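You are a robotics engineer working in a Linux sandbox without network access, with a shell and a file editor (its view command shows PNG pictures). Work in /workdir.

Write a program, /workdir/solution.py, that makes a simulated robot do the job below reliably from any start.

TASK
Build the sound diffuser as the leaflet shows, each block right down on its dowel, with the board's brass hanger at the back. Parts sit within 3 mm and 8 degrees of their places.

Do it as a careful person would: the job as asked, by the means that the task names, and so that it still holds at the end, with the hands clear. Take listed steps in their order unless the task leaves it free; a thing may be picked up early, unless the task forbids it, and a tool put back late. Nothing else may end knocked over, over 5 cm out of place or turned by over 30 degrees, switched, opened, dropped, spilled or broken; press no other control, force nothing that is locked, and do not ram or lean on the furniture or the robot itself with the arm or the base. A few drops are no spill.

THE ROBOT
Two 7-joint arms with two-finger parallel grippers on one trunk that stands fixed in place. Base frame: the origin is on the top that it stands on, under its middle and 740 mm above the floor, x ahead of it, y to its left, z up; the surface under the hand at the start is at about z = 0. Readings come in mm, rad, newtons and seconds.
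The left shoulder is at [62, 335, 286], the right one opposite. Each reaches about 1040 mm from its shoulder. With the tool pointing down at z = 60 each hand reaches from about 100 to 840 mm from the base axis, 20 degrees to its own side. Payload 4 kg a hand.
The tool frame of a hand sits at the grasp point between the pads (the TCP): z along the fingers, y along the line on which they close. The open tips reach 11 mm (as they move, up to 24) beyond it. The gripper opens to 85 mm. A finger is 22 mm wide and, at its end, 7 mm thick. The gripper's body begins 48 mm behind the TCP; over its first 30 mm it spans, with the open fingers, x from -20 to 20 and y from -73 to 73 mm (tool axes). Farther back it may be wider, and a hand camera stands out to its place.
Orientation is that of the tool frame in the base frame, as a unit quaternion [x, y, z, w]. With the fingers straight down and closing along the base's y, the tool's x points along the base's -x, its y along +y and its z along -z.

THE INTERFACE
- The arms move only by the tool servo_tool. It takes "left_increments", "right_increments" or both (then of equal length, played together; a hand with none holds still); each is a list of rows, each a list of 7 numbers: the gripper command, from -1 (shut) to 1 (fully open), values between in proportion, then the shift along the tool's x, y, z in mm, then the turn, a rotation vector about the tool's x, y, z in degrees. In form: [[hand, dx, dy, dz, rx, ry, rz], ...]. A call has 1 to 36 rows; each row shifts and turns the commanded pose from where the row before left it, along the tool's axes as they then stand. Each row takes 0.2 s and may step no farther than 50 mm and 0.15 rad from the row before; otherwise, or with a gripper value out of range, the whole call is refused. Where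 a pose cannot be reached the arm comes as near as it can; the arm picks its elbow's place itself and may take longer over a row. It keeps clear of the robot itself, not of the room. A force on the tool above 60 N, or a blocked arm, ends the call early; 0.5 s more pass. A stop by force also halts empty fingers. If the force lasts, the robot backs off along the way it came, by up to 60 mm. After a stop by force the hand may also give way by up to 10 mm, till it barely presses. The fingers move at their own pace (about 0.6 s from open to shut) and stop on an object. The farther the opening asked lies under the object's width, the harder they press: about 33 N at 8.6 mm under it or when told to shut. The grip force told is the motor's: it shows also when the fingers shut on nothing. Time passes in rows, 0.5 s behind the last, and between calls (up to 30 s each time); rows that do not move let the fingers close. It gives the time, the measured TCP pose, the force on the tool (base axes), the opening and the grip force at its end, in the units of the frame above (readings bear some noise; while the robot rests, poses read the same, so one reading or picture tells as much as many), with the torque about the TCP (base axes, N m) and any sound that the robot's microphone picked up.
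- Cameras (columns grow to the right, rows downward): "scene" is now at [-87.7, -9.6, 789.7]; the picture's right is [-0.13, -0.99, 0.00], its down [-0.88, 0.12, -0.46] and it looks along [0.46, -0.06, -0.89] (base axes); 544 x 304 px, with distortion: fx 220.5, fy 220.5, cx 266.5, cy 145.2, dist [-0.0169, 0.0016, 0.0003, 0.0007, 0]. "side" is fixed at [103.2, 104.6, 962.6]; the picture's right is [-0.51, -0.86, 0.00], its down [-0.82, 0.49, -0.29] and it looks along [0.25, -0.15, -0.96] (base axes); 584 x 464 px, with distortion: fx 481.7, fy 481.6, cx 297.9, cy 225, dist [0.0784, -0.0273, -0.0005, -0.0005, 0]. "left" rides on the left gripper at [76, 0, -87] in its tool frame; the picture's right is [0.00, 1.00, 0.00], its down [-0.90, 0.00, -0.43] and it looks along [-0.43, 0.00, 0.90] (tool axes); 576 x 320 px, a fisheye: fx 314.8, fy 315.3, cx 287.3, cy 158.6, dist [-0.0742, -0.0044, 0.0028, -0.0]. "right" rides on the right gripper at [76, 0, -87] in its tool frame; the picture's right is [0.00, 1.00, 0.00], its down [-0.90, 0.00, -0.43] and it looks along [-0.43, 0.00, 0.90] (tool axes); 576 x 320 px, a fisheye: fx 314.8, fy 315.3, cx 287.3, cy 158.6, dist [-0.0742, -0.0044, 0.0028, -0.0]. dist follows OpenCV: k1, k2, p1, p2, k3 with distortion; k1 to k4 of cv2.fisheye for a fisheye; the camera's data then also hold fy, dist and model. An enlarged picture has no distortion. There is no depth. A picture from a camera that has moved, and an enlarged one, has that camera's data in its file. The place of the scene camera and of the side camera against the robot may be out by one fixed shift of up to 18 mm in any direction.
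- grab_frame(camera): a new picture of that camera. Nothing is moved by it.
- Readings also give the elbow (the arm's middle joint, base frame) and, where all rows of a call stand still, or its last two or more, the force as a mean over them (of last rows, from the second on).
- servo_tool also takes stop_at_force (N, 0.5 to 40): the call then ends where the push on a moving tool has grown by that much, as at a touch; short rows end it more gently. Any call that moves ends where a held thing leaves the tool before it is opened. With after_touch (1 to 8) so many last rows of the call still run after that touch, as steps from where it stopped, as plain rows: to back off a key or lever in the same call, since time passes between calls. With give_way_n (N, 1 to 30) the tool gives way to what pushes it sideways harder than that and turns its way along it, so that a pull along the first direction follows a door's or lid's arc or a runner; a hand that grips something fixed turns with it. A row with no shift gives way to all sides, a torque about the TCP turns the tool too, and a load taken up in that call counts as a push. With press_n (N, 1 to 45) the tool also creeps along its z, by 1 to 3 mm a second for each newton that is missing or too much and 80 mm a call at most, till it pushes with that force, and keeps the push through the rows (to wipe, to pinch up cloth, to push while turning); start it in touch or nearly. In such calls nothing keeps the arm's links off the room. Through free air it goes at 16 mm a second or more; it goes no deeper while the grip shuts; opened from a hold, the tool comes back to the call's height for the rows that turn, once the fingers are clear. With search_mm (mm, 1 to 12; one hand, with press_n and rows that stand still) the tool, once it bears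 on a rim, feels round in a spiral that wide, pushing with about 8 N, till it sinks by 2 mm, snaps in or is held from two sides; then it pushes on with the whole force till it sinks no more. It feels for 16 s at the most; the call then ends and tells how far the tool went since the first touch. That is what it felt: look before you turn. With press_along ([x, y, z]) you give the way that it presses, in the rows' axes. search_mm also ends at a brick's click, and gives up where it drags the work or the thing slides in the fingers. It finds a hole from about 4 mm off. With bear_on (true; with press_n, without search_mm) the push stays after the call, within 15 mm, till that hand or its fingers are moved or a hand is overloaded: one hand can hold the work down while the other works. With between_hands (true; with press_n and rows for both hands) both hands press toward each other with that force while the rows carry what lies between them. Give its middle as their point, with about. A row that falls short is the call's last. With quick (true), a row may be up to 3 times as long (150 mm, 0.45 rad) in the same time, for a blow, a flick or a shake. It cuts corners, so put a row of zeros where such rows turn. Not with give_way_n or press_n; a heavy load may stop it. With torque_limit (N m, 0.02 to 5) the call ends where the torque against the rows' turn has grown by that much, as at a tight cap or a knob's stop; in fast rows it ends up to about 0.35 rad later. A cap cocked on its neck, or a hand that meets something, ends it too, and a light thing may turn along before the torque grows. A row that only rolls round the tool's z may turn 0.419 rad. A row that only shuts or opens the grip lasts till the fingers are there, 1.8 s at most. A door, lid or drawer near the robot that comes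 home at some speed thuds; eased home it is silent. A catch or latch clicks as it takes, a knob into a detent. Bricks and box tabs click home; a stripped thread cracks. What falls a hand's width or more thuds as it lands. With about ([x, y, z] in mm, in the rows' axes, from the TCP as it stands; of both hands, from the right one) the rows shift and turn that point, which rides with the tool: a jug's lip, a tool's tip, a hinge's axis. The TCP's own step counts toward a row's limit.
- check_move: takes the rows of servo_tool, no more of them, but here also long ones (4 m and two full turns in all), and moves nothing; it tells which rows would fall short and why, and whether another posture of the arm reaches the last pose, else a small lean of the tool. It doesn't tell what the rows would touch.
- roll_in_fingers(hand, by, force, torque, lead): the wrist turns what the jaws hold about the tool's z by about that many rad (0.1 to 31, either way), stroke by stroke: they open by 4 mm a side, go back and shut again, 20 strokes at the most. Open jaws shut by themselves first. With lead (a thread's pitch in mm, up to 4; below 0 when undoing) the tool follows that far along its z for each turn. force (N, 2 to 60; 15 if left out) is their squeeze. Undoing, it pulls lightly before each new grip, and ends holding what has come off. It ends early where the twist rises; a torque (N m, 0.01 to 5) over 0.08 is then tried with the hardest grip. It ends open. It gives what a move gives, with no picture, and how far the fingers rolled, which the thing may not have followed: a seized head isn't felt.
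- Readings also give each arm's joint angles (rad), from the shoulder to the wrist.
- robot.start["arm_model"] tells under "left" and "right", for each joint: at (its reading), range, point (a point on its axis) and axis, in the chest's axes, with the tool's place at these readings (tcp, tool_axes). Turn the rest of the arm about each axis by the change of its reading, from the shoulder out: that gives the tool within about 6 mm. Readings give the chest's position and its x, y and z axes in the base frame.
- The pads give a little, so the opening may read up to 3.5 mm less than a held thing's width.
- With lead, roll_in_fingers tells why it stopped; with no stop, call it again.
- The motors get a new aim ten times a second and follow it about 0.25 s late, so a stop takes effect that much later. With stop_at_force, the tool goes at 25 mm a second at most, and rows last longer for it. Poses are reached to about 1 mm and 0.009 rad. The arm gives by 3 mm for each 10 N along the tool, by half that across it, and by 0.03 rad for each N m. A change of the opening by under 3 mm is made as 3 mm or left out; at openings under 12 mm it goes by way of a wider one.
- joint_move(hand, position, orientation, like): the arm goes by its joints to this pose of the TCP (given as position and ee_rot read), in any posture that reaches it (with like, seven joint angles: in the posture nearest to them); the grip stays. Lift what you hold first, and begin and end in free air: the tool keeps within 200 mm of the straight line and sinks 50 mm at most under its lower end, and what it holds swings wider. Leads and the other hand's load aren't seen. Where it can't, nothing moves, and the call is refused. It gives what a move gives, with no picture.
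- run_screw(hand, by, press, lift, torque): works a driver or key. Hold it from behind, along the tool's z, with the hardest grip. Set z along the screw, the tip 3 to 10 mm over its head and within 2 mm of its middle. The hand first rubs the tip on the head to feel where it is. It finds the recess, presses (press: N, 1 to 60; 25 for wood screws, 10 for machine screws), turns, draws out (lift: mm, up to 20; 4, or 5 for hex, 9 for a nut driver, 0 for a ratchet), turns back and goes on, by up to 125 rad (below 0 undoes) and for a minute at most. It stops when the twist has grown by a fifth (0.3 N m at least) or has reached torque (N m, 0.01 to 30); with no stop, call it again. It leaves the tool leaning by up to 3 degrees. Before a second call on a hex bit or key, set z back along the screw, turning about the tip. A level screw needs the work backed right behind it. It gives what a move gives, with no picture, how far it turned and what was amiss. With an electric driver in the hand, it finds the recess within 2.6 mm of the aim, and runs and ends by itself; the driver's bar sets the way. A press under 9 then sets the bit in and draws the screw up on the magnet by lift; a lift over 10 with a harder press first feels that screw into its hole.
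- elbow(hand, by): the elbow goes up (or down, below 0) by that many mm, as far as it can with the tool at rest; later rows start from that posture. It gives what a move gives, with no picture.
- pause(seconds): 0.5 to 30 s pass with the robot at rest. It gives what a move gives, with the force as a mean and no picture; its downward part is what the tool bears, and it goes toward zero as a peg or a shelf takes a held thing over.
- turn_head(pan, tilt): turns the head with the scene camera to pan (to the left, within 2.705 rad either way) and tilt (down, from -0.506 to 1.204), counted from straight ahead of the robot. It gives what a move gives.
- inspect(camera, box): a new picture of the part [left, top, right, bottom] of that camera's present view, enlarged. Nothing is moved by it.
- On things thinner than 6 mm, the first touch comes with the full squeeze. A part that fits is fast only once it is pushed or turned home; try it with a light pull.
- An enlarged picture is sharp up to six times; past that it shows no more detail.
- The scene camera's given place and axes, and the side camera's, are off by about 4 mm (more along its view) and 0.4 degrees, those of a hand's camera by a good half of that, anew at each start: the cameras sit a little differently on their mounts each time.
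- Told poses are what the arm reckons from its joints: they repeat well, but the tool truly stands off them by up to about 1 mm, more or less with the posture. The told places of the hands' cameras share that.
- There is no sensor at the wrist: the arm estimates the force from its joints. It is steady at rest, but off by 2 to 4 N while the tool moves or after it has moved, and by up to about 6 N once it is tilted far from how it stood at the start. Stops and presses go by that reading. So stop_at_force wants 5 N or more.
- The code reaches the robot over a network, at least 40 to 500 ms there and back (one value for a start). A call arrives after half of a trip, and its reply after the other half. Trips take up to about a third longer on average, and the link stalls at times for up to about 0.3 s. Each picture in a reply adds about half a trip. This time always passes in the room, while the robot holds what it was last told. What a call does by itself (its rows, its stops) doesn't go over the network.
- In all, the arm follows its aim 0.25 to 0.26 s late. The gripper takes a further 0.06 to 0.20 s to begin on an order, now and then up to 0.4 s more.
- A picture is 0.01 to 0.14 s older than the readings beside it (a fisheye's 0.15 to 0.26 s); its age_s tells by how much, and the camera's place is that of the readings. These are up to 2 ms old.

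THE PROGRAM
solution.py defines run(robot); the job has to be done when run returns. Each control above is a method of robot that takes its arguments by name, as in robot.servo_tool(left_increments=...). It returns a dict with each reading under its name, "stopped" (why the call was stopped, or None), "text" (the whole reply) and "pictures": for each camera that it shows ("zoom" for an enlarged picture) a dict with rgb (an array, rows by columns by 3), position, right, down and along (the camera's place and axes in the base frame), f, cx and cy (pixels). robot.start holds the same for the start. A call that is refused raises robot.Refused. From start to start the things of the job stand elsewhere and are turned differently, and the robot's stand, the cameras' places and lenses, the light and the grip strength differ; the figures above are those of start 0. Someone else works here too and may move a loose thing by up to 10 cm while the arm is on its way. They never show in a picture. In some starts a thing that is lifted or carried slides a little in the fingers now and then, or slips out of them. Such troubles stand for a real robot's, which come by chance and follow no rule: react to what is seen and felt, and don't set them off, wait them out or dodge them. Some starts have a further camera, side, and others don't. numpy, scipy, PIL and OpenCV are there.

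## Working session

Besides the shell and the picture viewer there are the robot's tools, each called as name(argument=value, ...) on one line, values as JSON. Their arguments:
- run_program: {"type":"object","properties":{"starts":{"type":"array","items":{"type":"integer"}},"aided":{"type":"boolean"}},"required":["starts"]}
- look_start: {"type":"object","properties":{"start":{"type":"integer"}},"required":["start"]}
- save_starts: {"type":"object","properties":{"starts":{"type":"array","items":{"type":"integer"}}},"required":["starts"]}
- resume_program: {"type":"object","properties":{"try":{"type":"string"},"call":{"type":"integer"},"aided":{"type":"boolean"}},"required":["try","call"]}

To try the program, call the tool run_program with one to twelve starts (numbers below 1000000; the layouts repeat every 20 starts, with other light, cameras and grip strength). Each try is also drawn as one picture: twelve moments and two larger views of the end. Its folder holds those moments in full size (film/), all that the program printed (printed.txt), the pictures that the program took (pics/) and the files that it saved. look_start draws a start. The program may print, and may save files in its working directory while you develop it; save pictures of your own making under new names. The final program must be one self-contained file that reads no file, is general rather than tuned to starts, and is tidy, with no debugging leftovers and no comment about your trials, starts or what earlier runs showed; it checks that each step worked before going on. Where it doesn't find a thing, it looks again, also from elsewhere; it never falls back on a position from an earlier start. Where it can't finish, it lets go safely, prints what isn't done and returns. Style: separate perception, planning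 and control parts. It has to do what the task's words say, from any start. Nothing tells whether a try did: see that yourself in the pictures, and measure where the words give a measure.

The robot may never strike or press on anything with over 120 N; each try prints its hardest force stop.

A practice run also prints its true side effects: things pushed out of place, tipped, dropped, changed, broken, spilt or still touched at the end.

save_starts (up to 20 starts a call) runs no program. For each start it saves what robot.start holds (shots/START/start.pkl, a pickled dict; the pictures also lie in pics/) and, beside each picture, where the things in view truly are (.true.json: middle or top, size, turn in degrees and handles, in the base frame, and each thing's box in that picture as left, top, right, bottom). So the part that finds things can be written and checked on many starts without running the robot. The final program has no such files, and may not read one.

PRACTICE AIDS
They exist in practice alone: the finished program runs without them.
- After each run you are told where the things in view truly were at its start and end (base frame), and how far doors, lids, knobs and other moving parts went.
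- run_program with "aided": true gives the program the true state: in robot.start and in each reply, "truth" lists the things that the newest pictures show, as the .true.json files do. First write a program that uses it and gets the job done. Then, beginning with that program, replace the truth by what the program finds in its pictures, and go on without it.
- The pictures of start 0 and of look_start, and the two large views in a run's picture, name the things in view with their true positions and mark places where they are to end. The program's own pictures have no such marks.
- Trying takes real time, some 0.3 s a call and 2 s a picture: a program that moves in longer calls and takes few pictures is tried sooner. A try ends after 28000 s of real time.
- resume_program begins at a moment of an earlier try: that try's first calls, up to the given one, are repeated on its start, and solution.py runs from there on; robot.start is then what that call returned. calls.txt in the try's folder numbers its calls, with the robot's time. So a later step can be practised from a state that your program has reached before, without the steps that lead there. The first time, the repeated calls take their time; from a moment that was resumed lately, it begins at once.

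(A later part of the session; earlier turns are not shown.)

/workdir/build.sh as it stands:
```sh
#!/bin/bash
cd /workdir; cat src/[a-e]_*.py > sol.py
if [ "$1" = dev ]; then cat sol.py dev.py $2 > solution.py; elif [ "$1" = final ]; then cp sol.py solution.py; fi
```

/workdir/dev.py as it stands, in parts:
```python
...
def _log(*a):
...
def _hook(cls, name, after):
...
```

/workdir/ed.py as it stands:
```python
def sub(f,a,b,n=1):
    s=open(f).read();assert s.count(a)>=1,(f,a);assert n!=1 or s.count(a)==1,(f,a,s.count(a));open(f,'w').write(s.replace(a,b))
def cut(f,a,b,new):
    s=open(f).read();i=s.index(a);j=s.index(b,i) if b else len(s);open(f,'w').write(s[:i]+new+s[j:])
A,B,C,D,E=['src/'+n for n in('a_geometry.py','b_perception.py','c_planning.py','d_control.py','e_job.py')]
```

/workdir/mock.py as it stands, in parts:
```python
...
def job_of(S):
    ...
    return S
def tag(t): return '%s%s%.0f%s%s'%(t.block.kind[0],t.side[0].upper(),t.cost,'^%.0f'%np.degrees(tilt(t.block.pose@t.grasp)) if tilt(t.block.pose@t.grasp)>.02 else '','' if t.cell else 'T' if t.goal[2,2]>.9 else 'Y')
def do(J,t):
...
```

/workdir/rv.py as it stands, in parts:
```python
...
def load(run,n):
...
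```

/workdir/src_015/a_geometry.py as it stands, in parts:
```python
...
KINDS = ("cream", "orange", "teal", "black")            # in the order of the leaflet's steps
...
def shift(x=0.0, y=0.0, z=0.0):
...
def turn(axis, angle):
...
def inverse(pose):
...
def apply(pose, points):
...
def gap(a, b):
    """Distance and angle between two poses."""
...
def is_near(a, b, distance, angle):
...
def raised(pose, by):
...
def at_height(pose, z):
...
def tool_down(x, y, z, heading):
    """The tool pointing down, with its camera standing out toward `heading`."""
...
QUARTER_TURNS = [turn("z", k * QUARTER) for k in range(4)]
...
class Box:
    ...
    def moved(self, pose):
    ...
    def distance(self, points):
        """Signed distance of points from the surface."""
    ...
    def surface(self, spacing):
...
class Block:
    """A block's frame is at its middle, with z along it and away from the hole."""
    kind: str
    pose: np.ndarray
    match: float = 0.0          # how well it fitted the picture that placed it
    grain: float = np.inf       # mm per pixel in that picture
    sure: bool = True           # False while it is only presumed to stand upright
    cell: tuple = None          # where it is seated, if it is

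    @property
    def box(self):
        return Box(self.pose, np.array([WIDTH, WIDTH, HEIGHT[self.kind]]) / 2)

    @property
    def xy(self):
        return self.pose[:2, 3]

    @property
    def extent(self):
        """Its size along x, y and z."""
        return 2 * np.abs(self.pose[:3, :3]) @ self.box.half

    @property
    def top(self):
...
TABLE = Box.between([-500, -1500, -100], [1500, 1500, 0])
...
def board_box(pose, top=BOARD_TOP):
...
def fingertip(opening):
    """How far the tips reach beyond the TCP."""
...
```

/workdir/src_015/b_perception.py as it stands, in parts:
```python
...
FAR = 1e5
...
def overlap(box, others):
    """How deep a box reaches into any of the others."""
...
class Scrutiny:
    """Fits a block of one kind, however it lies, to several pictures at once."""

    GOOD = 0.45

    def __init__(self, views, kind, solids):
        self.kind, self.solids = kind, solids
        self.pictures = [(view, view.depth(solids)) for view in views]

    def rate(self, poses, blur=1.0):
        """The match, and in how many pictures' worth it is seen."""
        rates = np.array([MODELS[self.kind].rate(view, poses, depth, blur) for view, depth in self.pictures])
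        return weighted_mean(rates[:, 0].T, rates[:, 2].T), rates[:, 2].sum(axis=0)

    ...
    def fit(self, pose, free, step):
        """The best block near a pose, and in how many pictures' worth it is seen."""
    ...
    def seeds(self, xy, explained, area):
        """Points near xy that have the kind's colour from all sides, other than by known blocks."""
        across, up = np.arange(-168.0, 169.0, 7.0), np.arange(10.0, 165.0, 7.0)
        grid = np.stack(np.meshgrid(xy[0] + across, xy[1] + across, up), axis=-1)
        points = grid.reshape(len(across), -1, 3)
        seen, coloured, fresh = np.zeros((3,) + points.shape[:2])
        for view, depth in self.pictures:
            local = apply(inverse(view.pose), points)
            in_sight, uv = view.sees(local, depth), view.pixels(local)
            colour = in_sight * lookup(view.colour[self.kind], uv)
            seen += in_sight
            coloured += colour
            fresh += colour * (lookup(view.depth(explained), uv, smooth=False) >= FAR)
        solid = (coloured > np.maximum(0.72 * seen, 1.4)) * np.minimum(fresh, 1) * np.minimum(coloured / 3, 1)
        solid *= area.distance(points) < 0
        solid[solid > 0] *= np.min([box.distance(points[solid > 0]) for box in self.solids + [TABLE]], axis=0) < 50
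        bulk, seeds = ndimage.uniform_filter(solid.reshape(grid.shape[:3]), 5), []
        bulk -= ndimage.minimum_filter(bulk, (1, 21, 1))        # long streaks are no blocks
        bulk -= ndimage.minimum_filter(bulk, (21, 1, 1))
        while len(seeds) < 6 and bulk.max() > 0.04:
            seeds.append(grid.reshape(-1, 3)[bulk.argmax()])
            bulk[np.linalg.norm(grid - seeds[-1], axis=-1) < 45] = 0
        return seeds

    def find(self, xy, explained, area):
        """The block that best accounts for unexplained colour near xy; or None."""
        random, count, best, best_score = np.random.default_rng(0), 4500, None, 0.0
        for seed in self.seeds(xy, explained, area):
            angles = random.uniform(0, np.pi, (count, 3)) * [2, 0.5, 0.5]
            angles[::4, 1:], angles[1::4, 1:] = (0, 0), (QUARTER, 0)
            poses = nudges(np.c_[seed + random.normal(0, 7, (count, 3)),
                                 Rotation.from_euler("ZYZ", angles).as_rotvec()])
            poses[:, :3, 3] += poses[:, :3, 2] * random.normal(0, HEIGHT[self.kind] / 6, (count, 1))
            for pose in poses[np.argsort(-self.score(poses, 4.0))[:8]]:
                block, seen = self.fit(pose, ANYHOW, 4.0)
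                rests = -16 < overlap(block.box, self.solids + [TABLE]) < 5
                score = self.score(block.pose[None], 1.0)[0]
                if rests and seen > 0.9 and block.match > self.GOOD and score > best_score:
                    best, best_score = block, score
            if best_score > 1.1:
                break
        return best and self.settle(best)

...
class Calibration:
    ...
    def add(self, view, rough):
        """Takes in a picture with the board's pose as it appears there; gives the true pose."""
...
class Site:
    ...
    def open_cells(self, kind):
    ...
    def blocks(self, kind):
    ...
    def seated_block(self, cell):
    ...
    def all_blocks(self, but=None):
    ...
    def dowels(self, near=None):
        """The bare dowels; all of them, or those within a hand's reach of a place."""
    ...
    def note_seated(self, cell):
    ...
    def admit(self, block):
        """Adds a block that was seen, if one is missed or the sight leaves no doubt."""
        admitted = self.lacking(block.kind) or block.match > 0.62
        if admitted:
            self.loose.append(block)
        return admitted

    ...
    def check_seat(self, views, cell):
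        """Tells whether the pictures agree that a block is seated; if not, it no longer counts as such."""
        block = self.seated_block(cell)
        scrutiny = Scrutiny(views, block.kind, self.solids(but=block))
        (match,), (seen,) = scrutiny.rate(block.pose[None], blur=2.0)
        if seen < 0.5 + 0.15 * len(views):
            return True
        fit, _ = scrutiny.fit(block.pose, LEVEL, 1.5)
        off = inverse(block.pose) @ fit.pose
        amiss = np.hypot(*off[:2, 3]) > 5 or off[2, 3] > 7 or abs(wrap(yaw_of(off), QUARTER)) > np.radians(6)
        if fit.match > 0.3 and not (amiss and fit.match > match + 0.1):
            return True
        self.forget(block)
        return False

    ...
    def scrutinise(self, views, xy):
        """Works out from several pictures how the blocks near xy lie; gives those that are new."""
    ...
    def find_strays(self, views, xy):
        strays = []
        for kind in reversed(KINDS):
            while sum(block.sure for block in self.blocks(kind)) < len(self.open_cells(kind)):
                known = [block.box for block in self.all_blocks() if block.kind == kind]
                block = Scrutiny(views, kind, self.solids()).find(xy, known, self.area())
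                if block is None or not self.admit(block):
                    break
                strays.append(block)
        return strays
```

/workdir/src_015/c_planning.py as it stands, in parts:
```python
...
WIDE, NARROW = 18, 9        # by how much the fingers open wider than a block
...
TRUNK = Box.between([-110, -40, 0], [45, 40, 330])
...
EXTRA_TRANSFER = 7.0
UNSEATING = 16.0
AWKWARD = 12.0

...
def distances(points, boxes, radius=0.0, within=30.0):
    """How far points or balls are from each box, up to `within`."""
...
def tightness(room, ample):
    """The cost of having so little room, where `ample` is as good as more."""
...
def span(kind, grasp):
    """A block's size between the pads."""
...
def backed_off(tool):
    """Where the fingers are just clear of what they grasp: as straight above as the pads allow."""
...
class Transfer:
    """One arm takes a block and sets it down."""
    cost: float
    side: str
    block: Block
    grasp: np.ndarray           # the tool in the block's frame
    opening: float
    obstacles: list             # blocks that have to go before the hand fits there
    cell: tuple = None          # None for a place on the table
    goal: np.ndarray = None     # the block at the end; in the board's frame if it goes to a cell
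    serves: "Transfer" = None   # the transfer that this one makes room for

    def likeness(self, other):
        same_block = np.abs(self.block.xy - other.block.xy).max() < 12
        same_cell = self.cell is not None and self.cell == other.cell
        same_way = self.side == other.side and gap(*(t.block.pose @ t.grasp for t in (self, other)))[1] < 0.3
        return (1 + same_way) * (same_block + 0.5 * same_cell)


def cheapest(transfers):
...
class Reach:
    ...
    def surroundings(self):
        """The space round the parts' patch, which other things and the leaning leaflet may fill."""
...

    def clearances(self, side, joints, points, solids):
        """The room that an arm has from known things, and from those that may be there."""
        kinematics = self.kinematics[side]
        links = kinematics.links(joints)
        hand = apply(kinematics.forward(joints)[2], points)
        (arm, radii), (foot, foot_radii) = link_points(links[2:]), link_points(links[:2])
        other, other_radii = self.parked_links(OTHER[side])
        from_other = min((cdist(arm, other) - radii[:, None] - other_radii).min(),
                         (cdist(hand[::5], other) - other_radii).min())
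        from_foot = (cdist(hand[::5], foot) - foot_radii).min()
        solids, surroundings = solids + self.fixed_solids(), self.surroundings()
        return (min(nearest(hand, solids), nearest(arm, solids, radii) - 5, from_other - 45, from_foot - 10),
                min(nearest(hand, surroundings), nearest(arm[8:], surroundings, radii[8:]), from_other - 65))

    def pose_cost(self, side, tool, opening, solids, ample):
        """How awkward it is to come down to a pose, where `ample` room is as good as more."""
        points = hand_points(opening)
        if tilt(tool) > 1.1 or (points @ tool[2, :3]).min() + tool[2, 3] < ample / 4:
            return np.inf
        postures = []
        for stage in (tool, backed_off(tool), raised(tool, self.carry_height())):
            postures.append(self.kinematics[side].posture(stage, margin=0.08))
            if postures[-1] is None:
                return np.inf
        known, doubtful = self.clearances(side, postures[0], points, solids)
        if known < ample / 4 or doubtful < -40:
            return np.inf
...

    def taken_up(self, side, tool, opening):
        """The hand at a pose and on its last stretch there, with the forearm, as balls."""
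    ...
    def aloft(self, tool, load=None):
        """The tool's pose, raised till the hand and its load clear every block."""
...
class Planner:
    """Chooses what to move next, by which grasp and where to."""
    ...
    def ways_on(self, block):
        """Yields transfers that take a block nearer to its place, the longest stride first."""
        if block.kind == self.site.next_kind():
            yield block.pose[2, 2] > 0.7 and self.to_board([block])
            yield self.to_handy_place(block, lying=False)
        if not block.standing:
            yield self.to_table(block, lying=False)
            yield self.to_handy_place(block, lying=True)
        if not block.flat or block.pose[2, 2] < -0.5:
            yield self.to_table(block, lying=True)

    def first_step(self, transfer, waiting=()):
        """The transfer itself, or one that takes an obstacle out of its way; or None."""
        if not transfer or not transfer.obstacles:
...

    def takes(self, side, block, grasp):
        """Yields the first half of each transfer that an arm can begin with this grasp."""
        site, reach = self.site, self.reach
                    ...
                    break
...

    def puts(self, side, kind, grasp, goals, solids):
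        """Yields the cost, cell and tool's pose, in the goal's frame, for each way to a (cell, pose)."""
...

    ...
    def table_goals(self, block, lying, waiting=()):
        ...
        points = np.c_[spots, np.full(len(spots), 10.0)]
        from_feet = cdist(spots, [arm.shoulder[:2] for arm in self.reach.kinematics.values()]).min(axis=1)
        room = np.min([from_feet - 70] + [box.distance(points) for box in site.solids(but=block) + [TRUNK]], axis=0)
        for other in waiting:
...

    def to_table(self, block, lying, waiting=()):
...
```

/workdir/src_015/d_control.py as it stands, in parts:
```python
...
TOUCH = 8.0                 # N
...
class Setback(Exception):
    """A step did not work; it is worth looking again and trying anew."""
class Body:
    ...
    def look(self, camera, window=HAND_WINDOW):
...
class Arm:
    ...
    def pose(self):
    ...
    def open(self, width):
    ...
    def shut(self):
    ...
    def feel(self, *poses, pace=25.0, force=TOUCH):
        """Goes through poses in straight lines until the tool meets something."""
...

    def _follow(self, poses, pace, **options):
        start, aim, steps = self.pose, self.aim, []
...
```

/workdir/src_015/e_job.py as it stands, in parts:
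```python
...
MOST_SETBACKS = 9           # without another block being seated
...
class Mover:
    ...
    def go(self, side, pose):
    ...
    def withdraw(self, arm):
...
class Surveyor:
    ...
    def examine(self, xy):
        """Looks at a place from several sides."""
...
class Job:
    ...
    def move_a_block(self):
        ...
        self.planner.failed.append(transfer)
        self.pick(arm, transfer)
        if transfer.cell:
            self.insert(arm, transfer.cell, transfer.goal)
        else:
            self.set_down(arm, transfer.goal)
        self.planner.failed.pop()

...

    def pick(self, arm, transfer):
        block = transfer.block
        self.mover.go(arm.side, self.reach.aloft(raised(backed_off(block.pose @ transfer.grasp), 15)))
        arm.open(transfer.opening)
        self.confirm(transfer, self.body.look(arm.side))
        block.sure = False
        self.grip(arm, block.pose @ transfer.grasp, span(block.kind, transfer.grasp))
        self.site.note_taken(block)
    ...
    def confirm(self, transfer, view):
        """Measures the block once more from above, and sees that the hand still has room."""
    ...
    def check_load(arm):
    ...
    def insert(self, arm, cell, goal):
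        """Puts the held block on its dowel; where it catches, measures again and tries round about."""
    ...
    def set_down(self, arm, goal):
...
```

View /workdir/v/r.png

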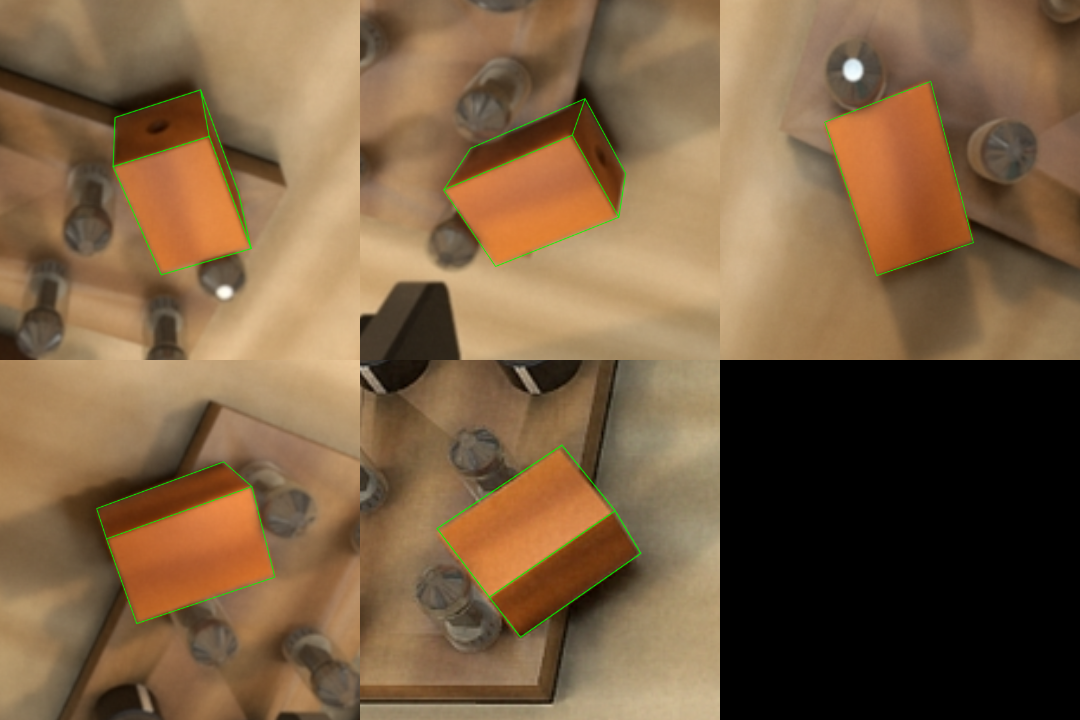

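View /workdir/runs/015_start131/film.png

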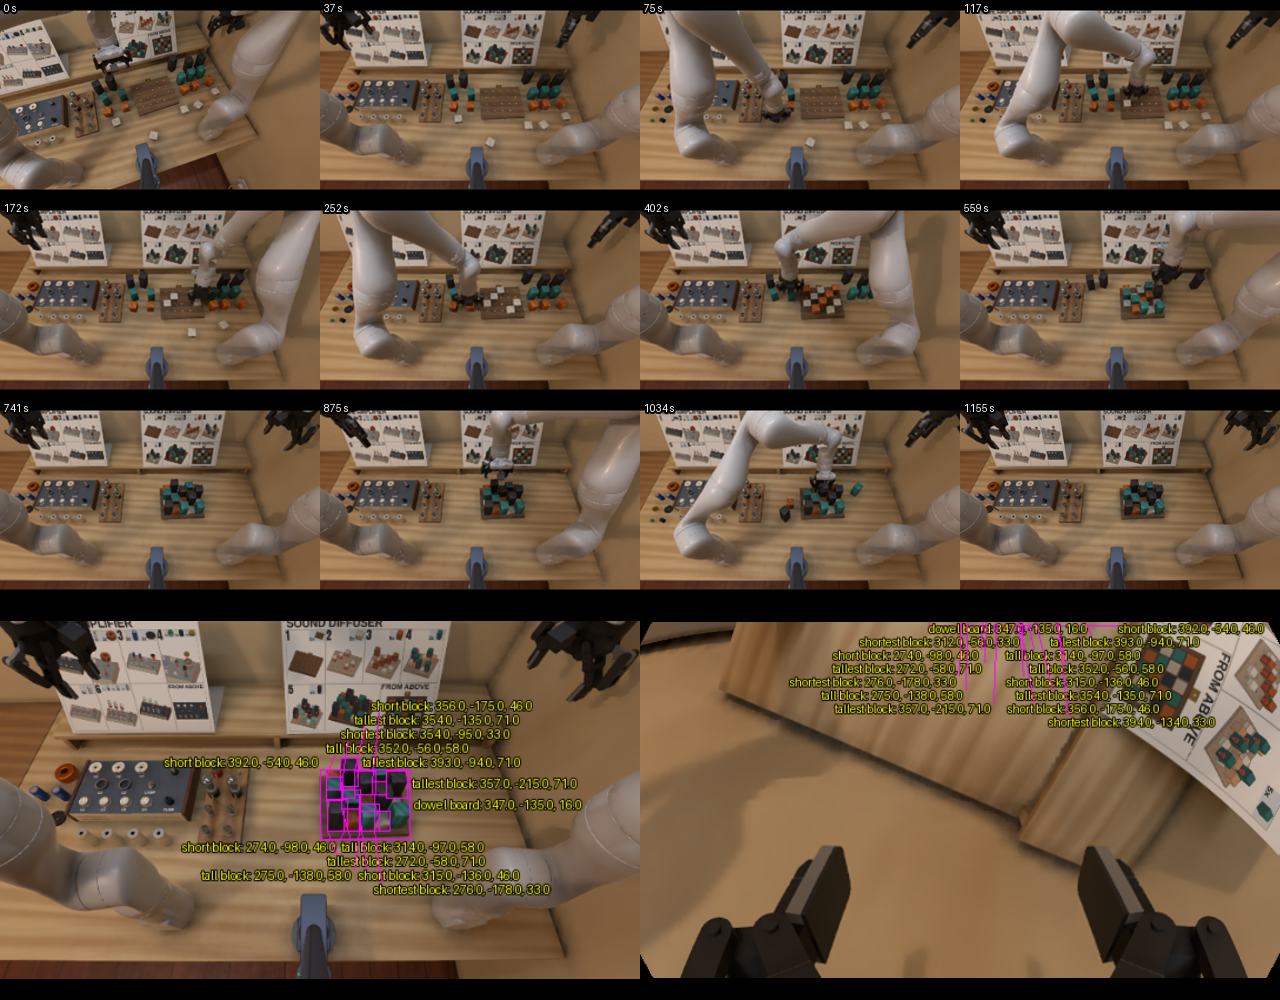

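```bash
cd /workdir && awk '{printf "%s", substr($4,1,1)} NR%100==0{print " " $2}' runs/015_start131/calls.txt; echo; cat drop.py short.py t_rand.py
```

```text
jjtpgiijijijijiijiiijijijijsisssjisssijsisssjisssijsissssjiiijsisssjisssijsisssjisssijjisssjisssijsi 246.2
sssjisssijjsisssjisssijsisssjisssijisssjisssijsisssjisssijsisssjisssijsisssjisssijsisssjisssijisssji 494.0
sssijsisssjisssijsisssjisssijsisssjisssijsisssjisssijsisssjisssijsisssjisssisssijsijijijijiiiijijiji 731.3
jijijijijijijijsijijijijijijijijijijijijijijsisssjisssjsisssjisssjsijijijijijsisssjisssjisssisssijsi 1043.5
sssjisssijjsisssjissssijsisssjisssijsijijijiji
_rng = np.random.default_rng(int(_time.time() * 1000) % 100000 + _os.getpid())
_when = {k: _rng.integers(0, 5) for k in KINDS}
_oins = Job.insert
def _ins(self, arm, cell, goal):
    k = arm.load.kind; _when[k] -= 1
    if _when[k] != -1: return _oins(self, arm, cell, goal)
    over = self.reach.aloft(self.site.board @ goal @ inverse(arm.load.pose), arm.load); f = _rng.uniform(.1, 1)
    self.mover.go(arm.side, arm.kinematics.forward(arm.kinematics.posture(arm.pose, 0) * (1 - f) + f * arm.kinematics.posture(over))[2])
    _log('DROP', k, f); arm.open(47); arm.shut(); self.check_load(arm)
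Job.insert = _ins
MOST_STEPS = 55; MOST_SETBACKS = 5
MOST_STEPS = 30; MOST_SETBACKS = 4
from mock import *
from multiprocessing import Pool
ST=pickle.load(open('states.pkl','rb'))
def make(i):
    r=np.random.default_rng(i)
    while 1:
        s,S,side,kind,a,b,g=copy.deepcopy(ST[r.integers(len(ST))])
        if s==4: continue
        f=r.uniform();xy=a[:2,3]*f+b[:2,3]*(1-f)+r.normal(0,r.choice([50,130]),2);u=r.uniform()
        rest=shift(z=19)@turn('y',QUARTER) if u<.7 else shift(z=HEIGHT[kind]/2)@(np.eye(4) if u<.87 else END_OVER_END)
        B=Block(kind,planar(*xy,r.uniform(0,7))@rest)
        ob=S.solids()+[TRUNK,Reach.beyond(S.wall),Box.between([S.high[0]-270,S.board[1,3]+285,0],[S.high[0]-30,S.board[1,3]+410,100]),Box.between([S.high[0]+40,-999,0],[900,999,99])]+[Box(shift(60,y,0),np.full(3,48.)) for y in(330,-330)]
        if overlap(B.box,ob)<0 and xy[0]>0: S.loose.insert(0,B);return s,S,B
def one(i):
    s,S,b=make(i);J=job_of(S);out=[];t0=time.time();ok=False;mx=0
    while len(out)<16:
        if not S.open_cells(b.kind): ok=True;break
        t=J.planner.next_transfer()
        if t is None: out.append('NONE');break
        out.append(tag(t)+'u'*bool(t.block.cell));mx=max(mx,t.cost);do(J,t)
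    return ok,'%d L%d %s %s %s wall%+.0f back%+.0f left%+.0f t%.0f %s'%(i,s,b.kind,b.pose[:3,3].round(),(b.pose[:3,2]*10).round(),b.xy[1]-S.wall,b.xy[0]-S.high[0],b.xy[1]-S.high[1],time.time()-t0,' '.join(out))
if __name__=='__main__':
    I=eval(sys.argv[1]);C=Counter()
    with open('heap.out','w') as f:
      for ok,line in Pool(2).imap(one,I):
        C[ok]+=1;print(ok,line,file=f,flush=True)
        if not ok or len(I)<15: print(line,flush=True)
    print(C)
```

```bash
cd /workdir && cat > e1.py <<'EOF'
from ed import *
# ---- perception
sub(B,'''    GOOD = 0.45

''','''    GOOD, BEYOND_DOUBT = 0.45, 0.62         # matches

''')
sub(B,'''        solid[solid > 0] *= np.min([box.distance(points[solid > 0]) for box in self.solids + [TABLE]], axis=0) < 50
''','''        from_support = np.min([box.distance(points[solid > 0]) for box in self.solids + [TABLE]], axis=0)
        solid[solid > 0] *= from_support < 50
''')
sub(B,'''                rests = -16 < overlap(block.box, self.solids + [TABLE]) < 5
''','''                sunk = overlap(block.box, self.solids + [TABLE])
                rests = sunk < 5 and (sunk > -16 or (seen > 2 and block.match > self.BEYOND_DOUBT))
''')
sub(B,'block.match > 0.62\n        if admitted','block.match > Scrutiny.BEYOND_DOUBT\n        if admitted')
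sub(B,'''        if fit.match > 0.3 and not (amiss and fit.match > match + 0.1):
''','''        least = 0.0 if block.kind == "cream" else 0.3       # in the shade, cream shows by its outline alone
        if fit.match > least and not (amiss and fit.match > max(match + 0.1, Scrutiny.GOOD)):
''')
sub(B,'''                if block is None or not self.admit(block):
                    break
                strays.append(block)
        return strays
''','''                cell = block and self.cell_holding(block)
                if cell:
                    self.note_seated(cell)
                elif block and self.admit(block):
                    strays.append(block)
                else:
                    break
        return strays

    def cell_holding(self, block):
        """The open cell in which a block turns out to sit as it should; or None."""
        return next((cell for cell in self.open_cells(block.kind)
                     if gap(self.seated_block(cell).pose, block.pose)[0] < 4), None)
''')
# ---- planning
sub(C,'''    opening: float
    obstacles: list             # blocks that have to go before the hand fits there
''','''    opening: float              # 0 where the block is dragged instead
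    obstacles: list             # blocks that have to go before the hand fits there
''')
sub(C,'doubtful < -40','doubtful < -55')
sub(C,'''        if not block.flat or block.pose[2, 2] < -0.5:
            yield self.to_table(block, lying=True)
''','''        if not block.flat or block.pose[2, 2] < -0.5:
            yield self.to_table(block, lying=True)
        if np.abs(block.pose[2, :3]).max() > 0.9:
            yield cheapest(self.drags(block))
''')
cut(C,'    def takes(self','    def puts(self','''    def hindrance(self, block, points, radii, ample):
        """What the other blocks add to the cost of taking up these balls, and which are in the way."""
        others = self.site.all_blocks(but=block)
        gaps = distances(points, [other.box for other in others], radii, ample)
        hits = [other for other, room in zip(others, gaps) if room <= ample / 4]
        cost = tightness(gaps[gaps > ample / 4].min(initial=ample), ample)
        cost += sum(UNSEATING if other.cell else EXTRA_TRANSFER for other in hits)
        return cost, sorted(hits, key=lambda other: -other.top)

    def takes(self, side, block, grasp):
        """Yields the first half of each transfer that an arm can begin with this grasp."""
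        reach, board = self.reach, [board_box(self.site.board)] + self.site.dowels(block.xy)
        width, ample = span(block.kind, grasp), 12.0 if block.standing else 6.0
        for turned in QUARTER_TURNS:
            tool, options = block.pose @ turned @ grasp, []
            lever = np.linalg.norm(apply(tool, [0, 0, 15])[:2] - block.xy)
            for opening, cost in ((width + NARROW, 1.5 + lever / 40), (width + WIDE, lever / 40)):
                cost += reach.pose_cost(side, tool, opening, board, ample)
                if cost == np.inf:
                    break
                extra, obstacles = self.hindrance(block, *reach.taken_up(side, tool, opening), ample)
                options.append(Transfer(cost + extra, side, block, turned @ grasp, opening, obstacles))
            if options:
                yield cheapest(options)

    def ways_out(self, block):
        """A few shifts along the table that take a block from a tight place into the open."""
        steps = np.array([apply(turn("z", way), [length, 0, 0])
                          for way in np.arange(16) * np.pi / 8 for length in (45, 70, 95)])
        stages = block.pose[:3, 3] + np.linspace(0, 1, 5)[:, None, None] * steps
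        gains = self.reach.openness(stages) - self.reach.openness(stages[:1])
        useful = (gains[-1] > 20) & (gains.min(axis=0) > -3)
        return steps[useful][np.argsort(-gains[-1, useful], kind="stable")[:8]]

    def drags(self, block):
        """Yields ways to draw a block into the open, with the shut fingertips on its upper face."""
        reach, steps, outline = self.reach, self.ways_out(block), block.box.surface(10)
        height = block.pose[2, 3] + (block.box.half / np.maximum(np.abs(block.pose[2, :3]), 1e-6)).min()
        for side, heading, lean in itertools.product(reach.arms, np.arange(8) * np.pi / 4, (0, 0.4, -0.4, 0.8, -0.8)):
            tool = (tool_down(*block.xy, height + 11 * abs(np.sin(lean)), heading) @ turn("y", lean)
                    @ shift(z=-fingertip(0)))
            start = reach.pose_cost(side, tool, 0, [], 8.0)
            for rank, step in enumerate(steps if start < np.inf else []):
                cost = max(start, reach.pose_cost(side, shift(*step) @ tool, 0, [], 8.0)) + 0.2 * rank
                if cost < np.inf:
                    points, radii = reach.taken_up(side, tool, 0)
                    points, radii = np.vstack([points, outline]), np.r_[radii, np.full(len(outline), -4.0)]
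                    swept = np.vstack([points + share * step for share in np.linspace(0, 1, 4)])
                    extra, obstacles = self.hindrance(block, swept, np.tile(radii, 4), 8.0)
                    yield Transfer(cost + extra + DRAGGING, side, block, inverse(block.pose) @ tool, 0, obstacles,
                                   goal=shift(*step) @ block.pose)

''')
sub(C,'UNSEATING = 16.0\n','DRAGGING = 11.0\nUNSEATING = 16.0\n')
sub(C,'''    def clearances(self''','''    def from_feet(self, xy):
        return np.min([np.linalg.norm(xy - arm.shoulder[:2], axis=-1) for arm in self.kinematics.values()], axis=0)

    def openness(self, points):
        """How far points are from what hems a hand in, up to as far as it matters."""
        level = points * [1, 1, 0]
        fixtures = self.surroundings() + [TRUNK]
        rooms = [Box(at_height(box.pose, 0), np.r_[box.half[:2], FAR]).distance(level)
                 for box in fixtures if box.pose[2, 2] == 1]
        rooms += [board_box(self.site.board).distance(level + [0, 0, 9]) + 40,
                  self.from_feet(points[..., :2]) - 100, points[..., 0]]
        return np.minimum(np.min(rooms, axis=0), 120)

    def clearances(self''')
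sub(C,'''        from_feet = cdist(spots, [arm.shoulder[:2] for arm in self.reach.kinematics.values()]).min(axis=1)
''','''        from_feet = self.reach.from_feet(spots)
''')
# ---- control
sub(D,'''    def _follow(self''','''    def wipe(self, pose):
        """Goes to a pose in a straight line, bearing down on what the fingertips touch."""
        self._follow((pose,), 6.0, press_n=TOUCH + 2, press_along=(-self.aim[2]).tolist())

    def _follow(self''')
# ---- job
sub(E,'''        self.pick(arm, transfer)
        if transfer.cell:
            self.insert(arm, transfer.cell, transfer.goal)
        else:
            self.set_down(arm, transfer.goal)
''','''        self.approach(arm, transfer)
        if not transfer.opening:
            self.drag(arm, transfer)
        elif transfer.cell:
            self.pick(arm, transfer)
            self.insert(arm, transfer.cell, transfer.goal)
        else:
            self.pick(arm, transfer)
            self.set_down(arm, transfer.goal)
''')
sub(E,'''    def pick(self, arm, transfer):
        block = transfer.block
        self.mover.go(arm.side, self.reach.aloft(raised(backed_off(block.pose @ transfer.grasp), 15)))
        arm.open(transfer.opening)
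        self.confirm(transfer, self.body.look(arm.side))
        block.sure = False
''','''    def approach(self, arm, transfer):
        block = transfer.block
        self.mover.go(arm.side, self.reach.aloft(raised(backed_off(block.pose @ transfer.grasp), 15)))
        arm.open(transfer.opening)
        self.confirm(transfer, self.body.look(arm.side))
        block.sure = False

    def drag(self, arm, transfer):
        block, tool = transfer.block, transfer.block.pose @ transfer.grasp
        arm.feel(at_height(tool, arm.pose[2, 3]), raised(tool, -2))
        if not is_near(arm.pose, tool, 6, 0.07):
            raise Setback("the hand met something on its way down")
        self.site.tumbled = True
        arm.wipe(at_height(transfer.goal @ transfer.grasp, arm.pose[2, 3]))
        block.pose = transfer.goal
        self.mover.withdraw(arm)
        self.surveyor.examine(block.xy)

    def pick(self, arm, transfer):
        block = transfer.block
''')
EOF
python e1.py && ./build.sh && sed -i "s/'' if t.cell else 'T' if/'' if t.cell else 'DRAG' if not t.opening else 'T' if/" mock.py && cat > t2.py <<'EOF'
from rp import *
S,V=pickle.load(open('v/s123b.pkl','rb'))
r=S.scrutinise(V,np.array([310,235.]));print([(b.pose[:3,3],b.match) for b in r])
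for hi in (236,260):
    S,V=pickle.load(open('v/s123c.pkl','rb'));S.high[1]=hi;J=job_of(S);b=S.loose[-1]
    t0=time.time()
    for t in J.planner.ways_on(b): print(t and (tag(t),(b.pose@t.grasp)[:3,3],(b.pose@t.grasp)[:3,2],t.goal[:3,3],t.opening,len(t.obstacles)),'%.1f'%(time.time()-t0))
EOF
python t2.py; timeout 500 python t_rand.py '[11,33,105,106,170]'
```

```text
[(array([272.5 , 290.52,  39.57]), np.float64(0.6995543566392267))]
False 0.0
None 0.0
None 0.0
('oR14^16Y', array([269.61, 287.66,  62.63]), array([ 0.2 ,  0.19, -0.96]), array([196.,   0.,  19.]), 73, 0) 5.4
('oR11^16Y', array([269.61, 287.66,  62.63]), array([ 0.2 ,  0.19, -0.96]), array([292., 180.,  19.]), 73, 0) 7.7
('oR31DRAG', array([272.5 , 290.52,  82.48]), array([-0., -0., -1.]), array([272.5 , 195.52,  39.57]), 0, 0) 8.5
False 0.0
None 0.0
None 0.0
('oR11^16Y', array([269.61, 287.66,  62.63]), array([ 0.2 ,  0.19, -0.96]), array([208.,  72.,  19.]), 73, 0) 5.7
('oR8^16Y', array([269.61, 287.66,  62.63]), array([ 0.2 ,  0.19, -0.96]), array([292., 180.,  19.]), 73, 0) 9.3
('oL22^46DRAG', array([272.5 , 273.37,  83.12]), array([-0.  ,  0.72, -0.7 ]), array([272.5 , 195.52,  39.57]), 0, 0) 10.2
11 L19 cream [  82. -236.   19.] [-10.  -2.   0.] wall+280 back-386 left-437 t15 cL4^10 tR13T cR5^30 oR13^15T cR6^40 cR14^46DRAG cL8Y cL7^45T cL1
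33 L10 cream [ 144. -326.   19.] [  3. -10.   0.] wall+439 back-376 left-280 t3 cR14^46DRAG cR7^30Y cR7^45T cR2^10
105 L13 black [ 459. -414.   19.] [10. -1.  0.] wall+57 back-56 left-684 t3 bL3 bR3 bR12^23DRAG bR10^30T bR1
106 L9 cream [275.  58.  15.] [  0.  -0. -10.] wall+571 back-242 left-125 t16 cL12DRAG cL0 cL12^45Y cL6Y cL6^60T cL1 cL4^20 cR6^30 cR7^30
170 L0 orange [  12. -438.   28.] [ -0.  -0. -10.] wall+33 back-505 left-711 t3 cR4^10 oR0 oR1 oR1 oR2^10 NONE
Counter({True: 4, False: 1})
```

```bash
cd /workdir && cat > e1.py <<'EOF'
from ed import *
sub(C,'doubtful < -55','doubtful < -40')
sub(C,'''        known, doubtful = self.clearances(side, postures[0], points, solids)
''','''        if not opening:     # shut fingers keep over the block, where nothing else can be
            points = points[points[:, 2] < -45]
        known, doubtful = self.clearances(side, postures[0], points, solids)
''')
sub(C,'DRAGGING = 11.0\n','')
sub(C,'cost + extra + DRAGGING','cost + extra + EXTRA_TRANSFER')
sub(C,'''        if np.abs(block.pose[2, :3]).max() > 0.9:
            yield cheapest(self.drags(block))
''','''        if not astray:
            yield cheapest(self.drags(block))
''')
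sub(C,'''the longest stride first."""
''','''the longest stride first."""
        astray = self.reach.openness(block.pose[:3, 3]) < 0
        if astray:
            yield cheapest(self.drags(block))
''')
sub(C,'''        useful = (gains[-1] > 20) & (gains.min(axis=0) > -3)
''','''        useful = (gains[-1] > 20) & (gains.min(axis=0) > -3)
        useful &= block.level and overlap(block.box, [board_box(self.site.board, 200)]) < 2
''')
sub(A,'''    @property
    def flat(self):''','''    @property
    def level(self):
        """Whether one of its faces looks about straight up."""
        return np.abs(self.pose[2, :3]).max() > 0.9

    @property
    def flat(self):''')
EOF
python e1.py && ./build.sh && python t2.py; timeout 400 python t_rand.py '[11,33,105,106]'
```

```text
[(array([272.5 , 290.52,  39.57]), np.float64(0.6995543566392267))]
('oR8DRAG', array([272.5 , 290.52,  82.48]), array([-0., -0., -1.]), array([272.5 , 195.52,  39.57]), 0, 0) 0.4
False 0.4
None 0.4
None 0.5
('oR14^16Y', array([269.61, 287.66,  62.63]), array([ 0.2 ,  0.19, -0.96]), array([196.,   0.,  19.]), 73, 0) 4.3
('oR11^16Y', array([269.61, 287.66,  62.63]), array([ 0.2 ,  0.19, -0.96]), array([292., 180.,  19.]), 73, 0) 5.0
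('oR8DRAG', array([272.5 , 290.52,  82.48]), array([-0., -0., -1.]), array([272.5 , 195.52,  39.57]), 0, 0) 1.2
False 1.2
None 1.3
None 1.3
('oR11^16Y', array([269.61, 287.66,  62.63]), array([ 0.2 ,  0.19, -0.96]), array([208.,  72.,  19.]), 73, 0) 7.8
('oR8^16Y', array([269.61, 287.66,  62.63]), array([ 0.2 ,  0.19, -0.96]), array([292., 180.,  19.]), 73, 0) 10.3
11 L19 cream [  82. -236.   19.] [-10.  -2.   0.] wall+280 back-386 left-437 t10 cR10^46DRAG cL8Y cL6^60T cL0 cL2^10 cR9^23DRAG cR10^46DRAG cL12^30 cL12^30
33 L10 cream [ 144. -326.   19.] [  3. -10.   0.] wall+439 back-376 left-280 t2 cR9^46DRAG cR7^30Y cR7^45T cR2^10
105 L13 black [ 459. -414.   19.] [10. -1.  0.] wall+57 back-56 left-684 t10 bR8^23DRAG bR6Y bR7^30T bR0 bR1 bL3
106 L9 cream [275.  58.  15.] [  0.  -0. -10.] wall+571 back-242 left-125 t11 cL8DRAG cL0 cL12^45Y cL6Y cL6^60T cL1 cL4^20 cR6^30 cR7^30
Counter({True: 4})
```

```bash
cd /workdir && cat > e1.py <<'EOF'
from ed import *
sub(C,'''        astray = self.reach.openness(block.pose[:3, 3]) < 0
        if astray:
            yield cheapest(self.drags(block))
''','''        astray = not block.standing and self.reach.openness(block.pose[:3, 3]) < 0
        if astray:
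            yield cheapest(self.drags(block, EXTRA_TRANSFER))
''')
sub(C,'''            yield cheapest(self.drags(block))
''','''            yield cheapest(self.drags(block, AWKWARD + 3))
''')
sub(C,'def drags(self, block):','def drags(self, block, toll):')
sub(C,'cost + extra + EXTRA_TRANSFER','cost + extra + toll')
EOF
python e1.py && cat > dragtest.py <<'EOF'

# drops one block of each kind and drags it once, wherever it lies
_rng = np.random.default_rng(int(_time.time() * 1000) % 100000 + _os.getpid())
_dragged = set()
_oways = Planner.ways_on
def _ways(self, block):
    if block.kind not in _dragged and not block.standing and block.sure:
        old = Planner.ways_out
        def anyway(s, b):
            st = np.array([apply(turn('z', w), [70, 0, 0]) for w in _rng.uniform(0, 7, 16)])
            ok = [b.level and all(overlap(b.box.moved(shift(*x * f)), [board_box(s.site.board, 200)]) < 0 for f in (0, .3, .6, 1)) and s.reach.openness(b.pose[:3, 3] + x) > 90 for x in st]
            return st[ok][:3]
        Planner.ways_out = anyway
        ds = [t for t in self.drags(block, 0) if not t.obstacles and t.cost < 6]
        Planner.ways_out = old
        if ds:
            _dragged.add(block.kind); yield ds[_rng.integers(len(ds))]
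    yield from _oways(self, block)
Planner.ways_on = _ways
_hook(Job, 'drag', lambda r, self, arm, t: _log('DRAGGED', t.goal[:3, 3], np.round(t.goal[:3, 2] * 10), [(b.pose[:3, 3], np.round(b.pose[:3, 2] * 10)) for b in self.site.blocks(t.block.kind) if np.hypot(*b.xy - t.goal[:2, 3]) < 90]))
_when = {k: _rng.integers(0, 5) for k in KINDS}
_oins = Job.insert
def _ins(self, arm, cell, goal):
    k = arm.load.kind; _when[k] -= 1
    if _when[k] != -1 or abs(self.site.board[0, 3] - 379.8) + abs(self.site.board[1, 3] + 28.2) < 2: return _oins(self, arm, cell, goal)
    _log('DROP', k); arm.open(47); arm.shut(); self.check_load(arm)
Job.insert = _ins
MOST_STEPS = 55; MOST_SETBACKS = 4
EOF
./build.sh dev dragtest.py && timeout 400 python t_rand.py '[11,33,105,106]' && timeout 150 python t_plan.py 10 | tail -3; ls runs
```

```text
11 L19 cream [  82. -236.   19.] [-10.  -2.   0.] wall+280 back-386 left-437 t10 cR10^46DRAG cL8Y cL6^60T cL0 cL2^10 tR13T cR5^30 cR16^45T cL3
33 L10 cream [ 144. -326.   19.] [  3. -10.   0.] wall+439 back-376 left-280 t2 cR9^46DRAG cR7^30Y cR7^45T cR2^10
105 L13 black [ 459. -414.   19.] [10. -1.  0.] wall+57 back-56 left-684 t2 bL3 bR3 bR16^23DRAG bR10^30T bR1
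106 L9 cream [275.  58.  15.] [  0.  -0. -10.] wall+571 back-242 left-125 t15 cR3 cR4^30 cR4^30 cR7^30 cL15DRAG cL6^30Y cL7^15Y cL7^45T cL1
Counter({True: 4})
17 t6 cR3 cR2^20 cR5^20 cR3^30 tR12T cR5^40 oR1 oR2 oR2 oL3 oL2
18 t5 cL3 cL1 cL1^10 cR3 cR4^30 oR0 oR0 oR1 oR1 oR8^20
19 t10 cR3 cR2^10 cR2^20 tR11T cR5^30 oR13^15T cR6^40 oR0 oL3 oL6^10 oR7 oR8^20
002_start5
003_start12
004_start12
005_start12
006_start21
007_start18
007_start20
007_start22
007_start25
007_start26
007_start28
007_start3
007_start30
007_start31
007_start36
008_start40
008_start45
009_start40
009_start41
009_start42
009_start43
009_start44
009_start46
009_start47
009_start48
009_start49
009_start50
009_start51
009_start52
010_start42
010_start44
010_start48
010_start50
010_start56
010_start59
011_start53
011_start54
011_start55
011_start57
011_start58
011_start62
011_start69
011_start70
012_start4
013_start81
013_start82
013_start84
013_start85
013_start88
013_start90
013_start96
013_start99
014_start100
014_start103
014_start106
014_start107
014_start109
014_start111
014_start112
014_start113
014_start114
014_start115
014_start117
014_start118
015_start120
015_start121
015_start122
015_start123
015_start124
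015_start125
015_start126
015_start127
015_start128
015_start129
015_start130
015_start131
```

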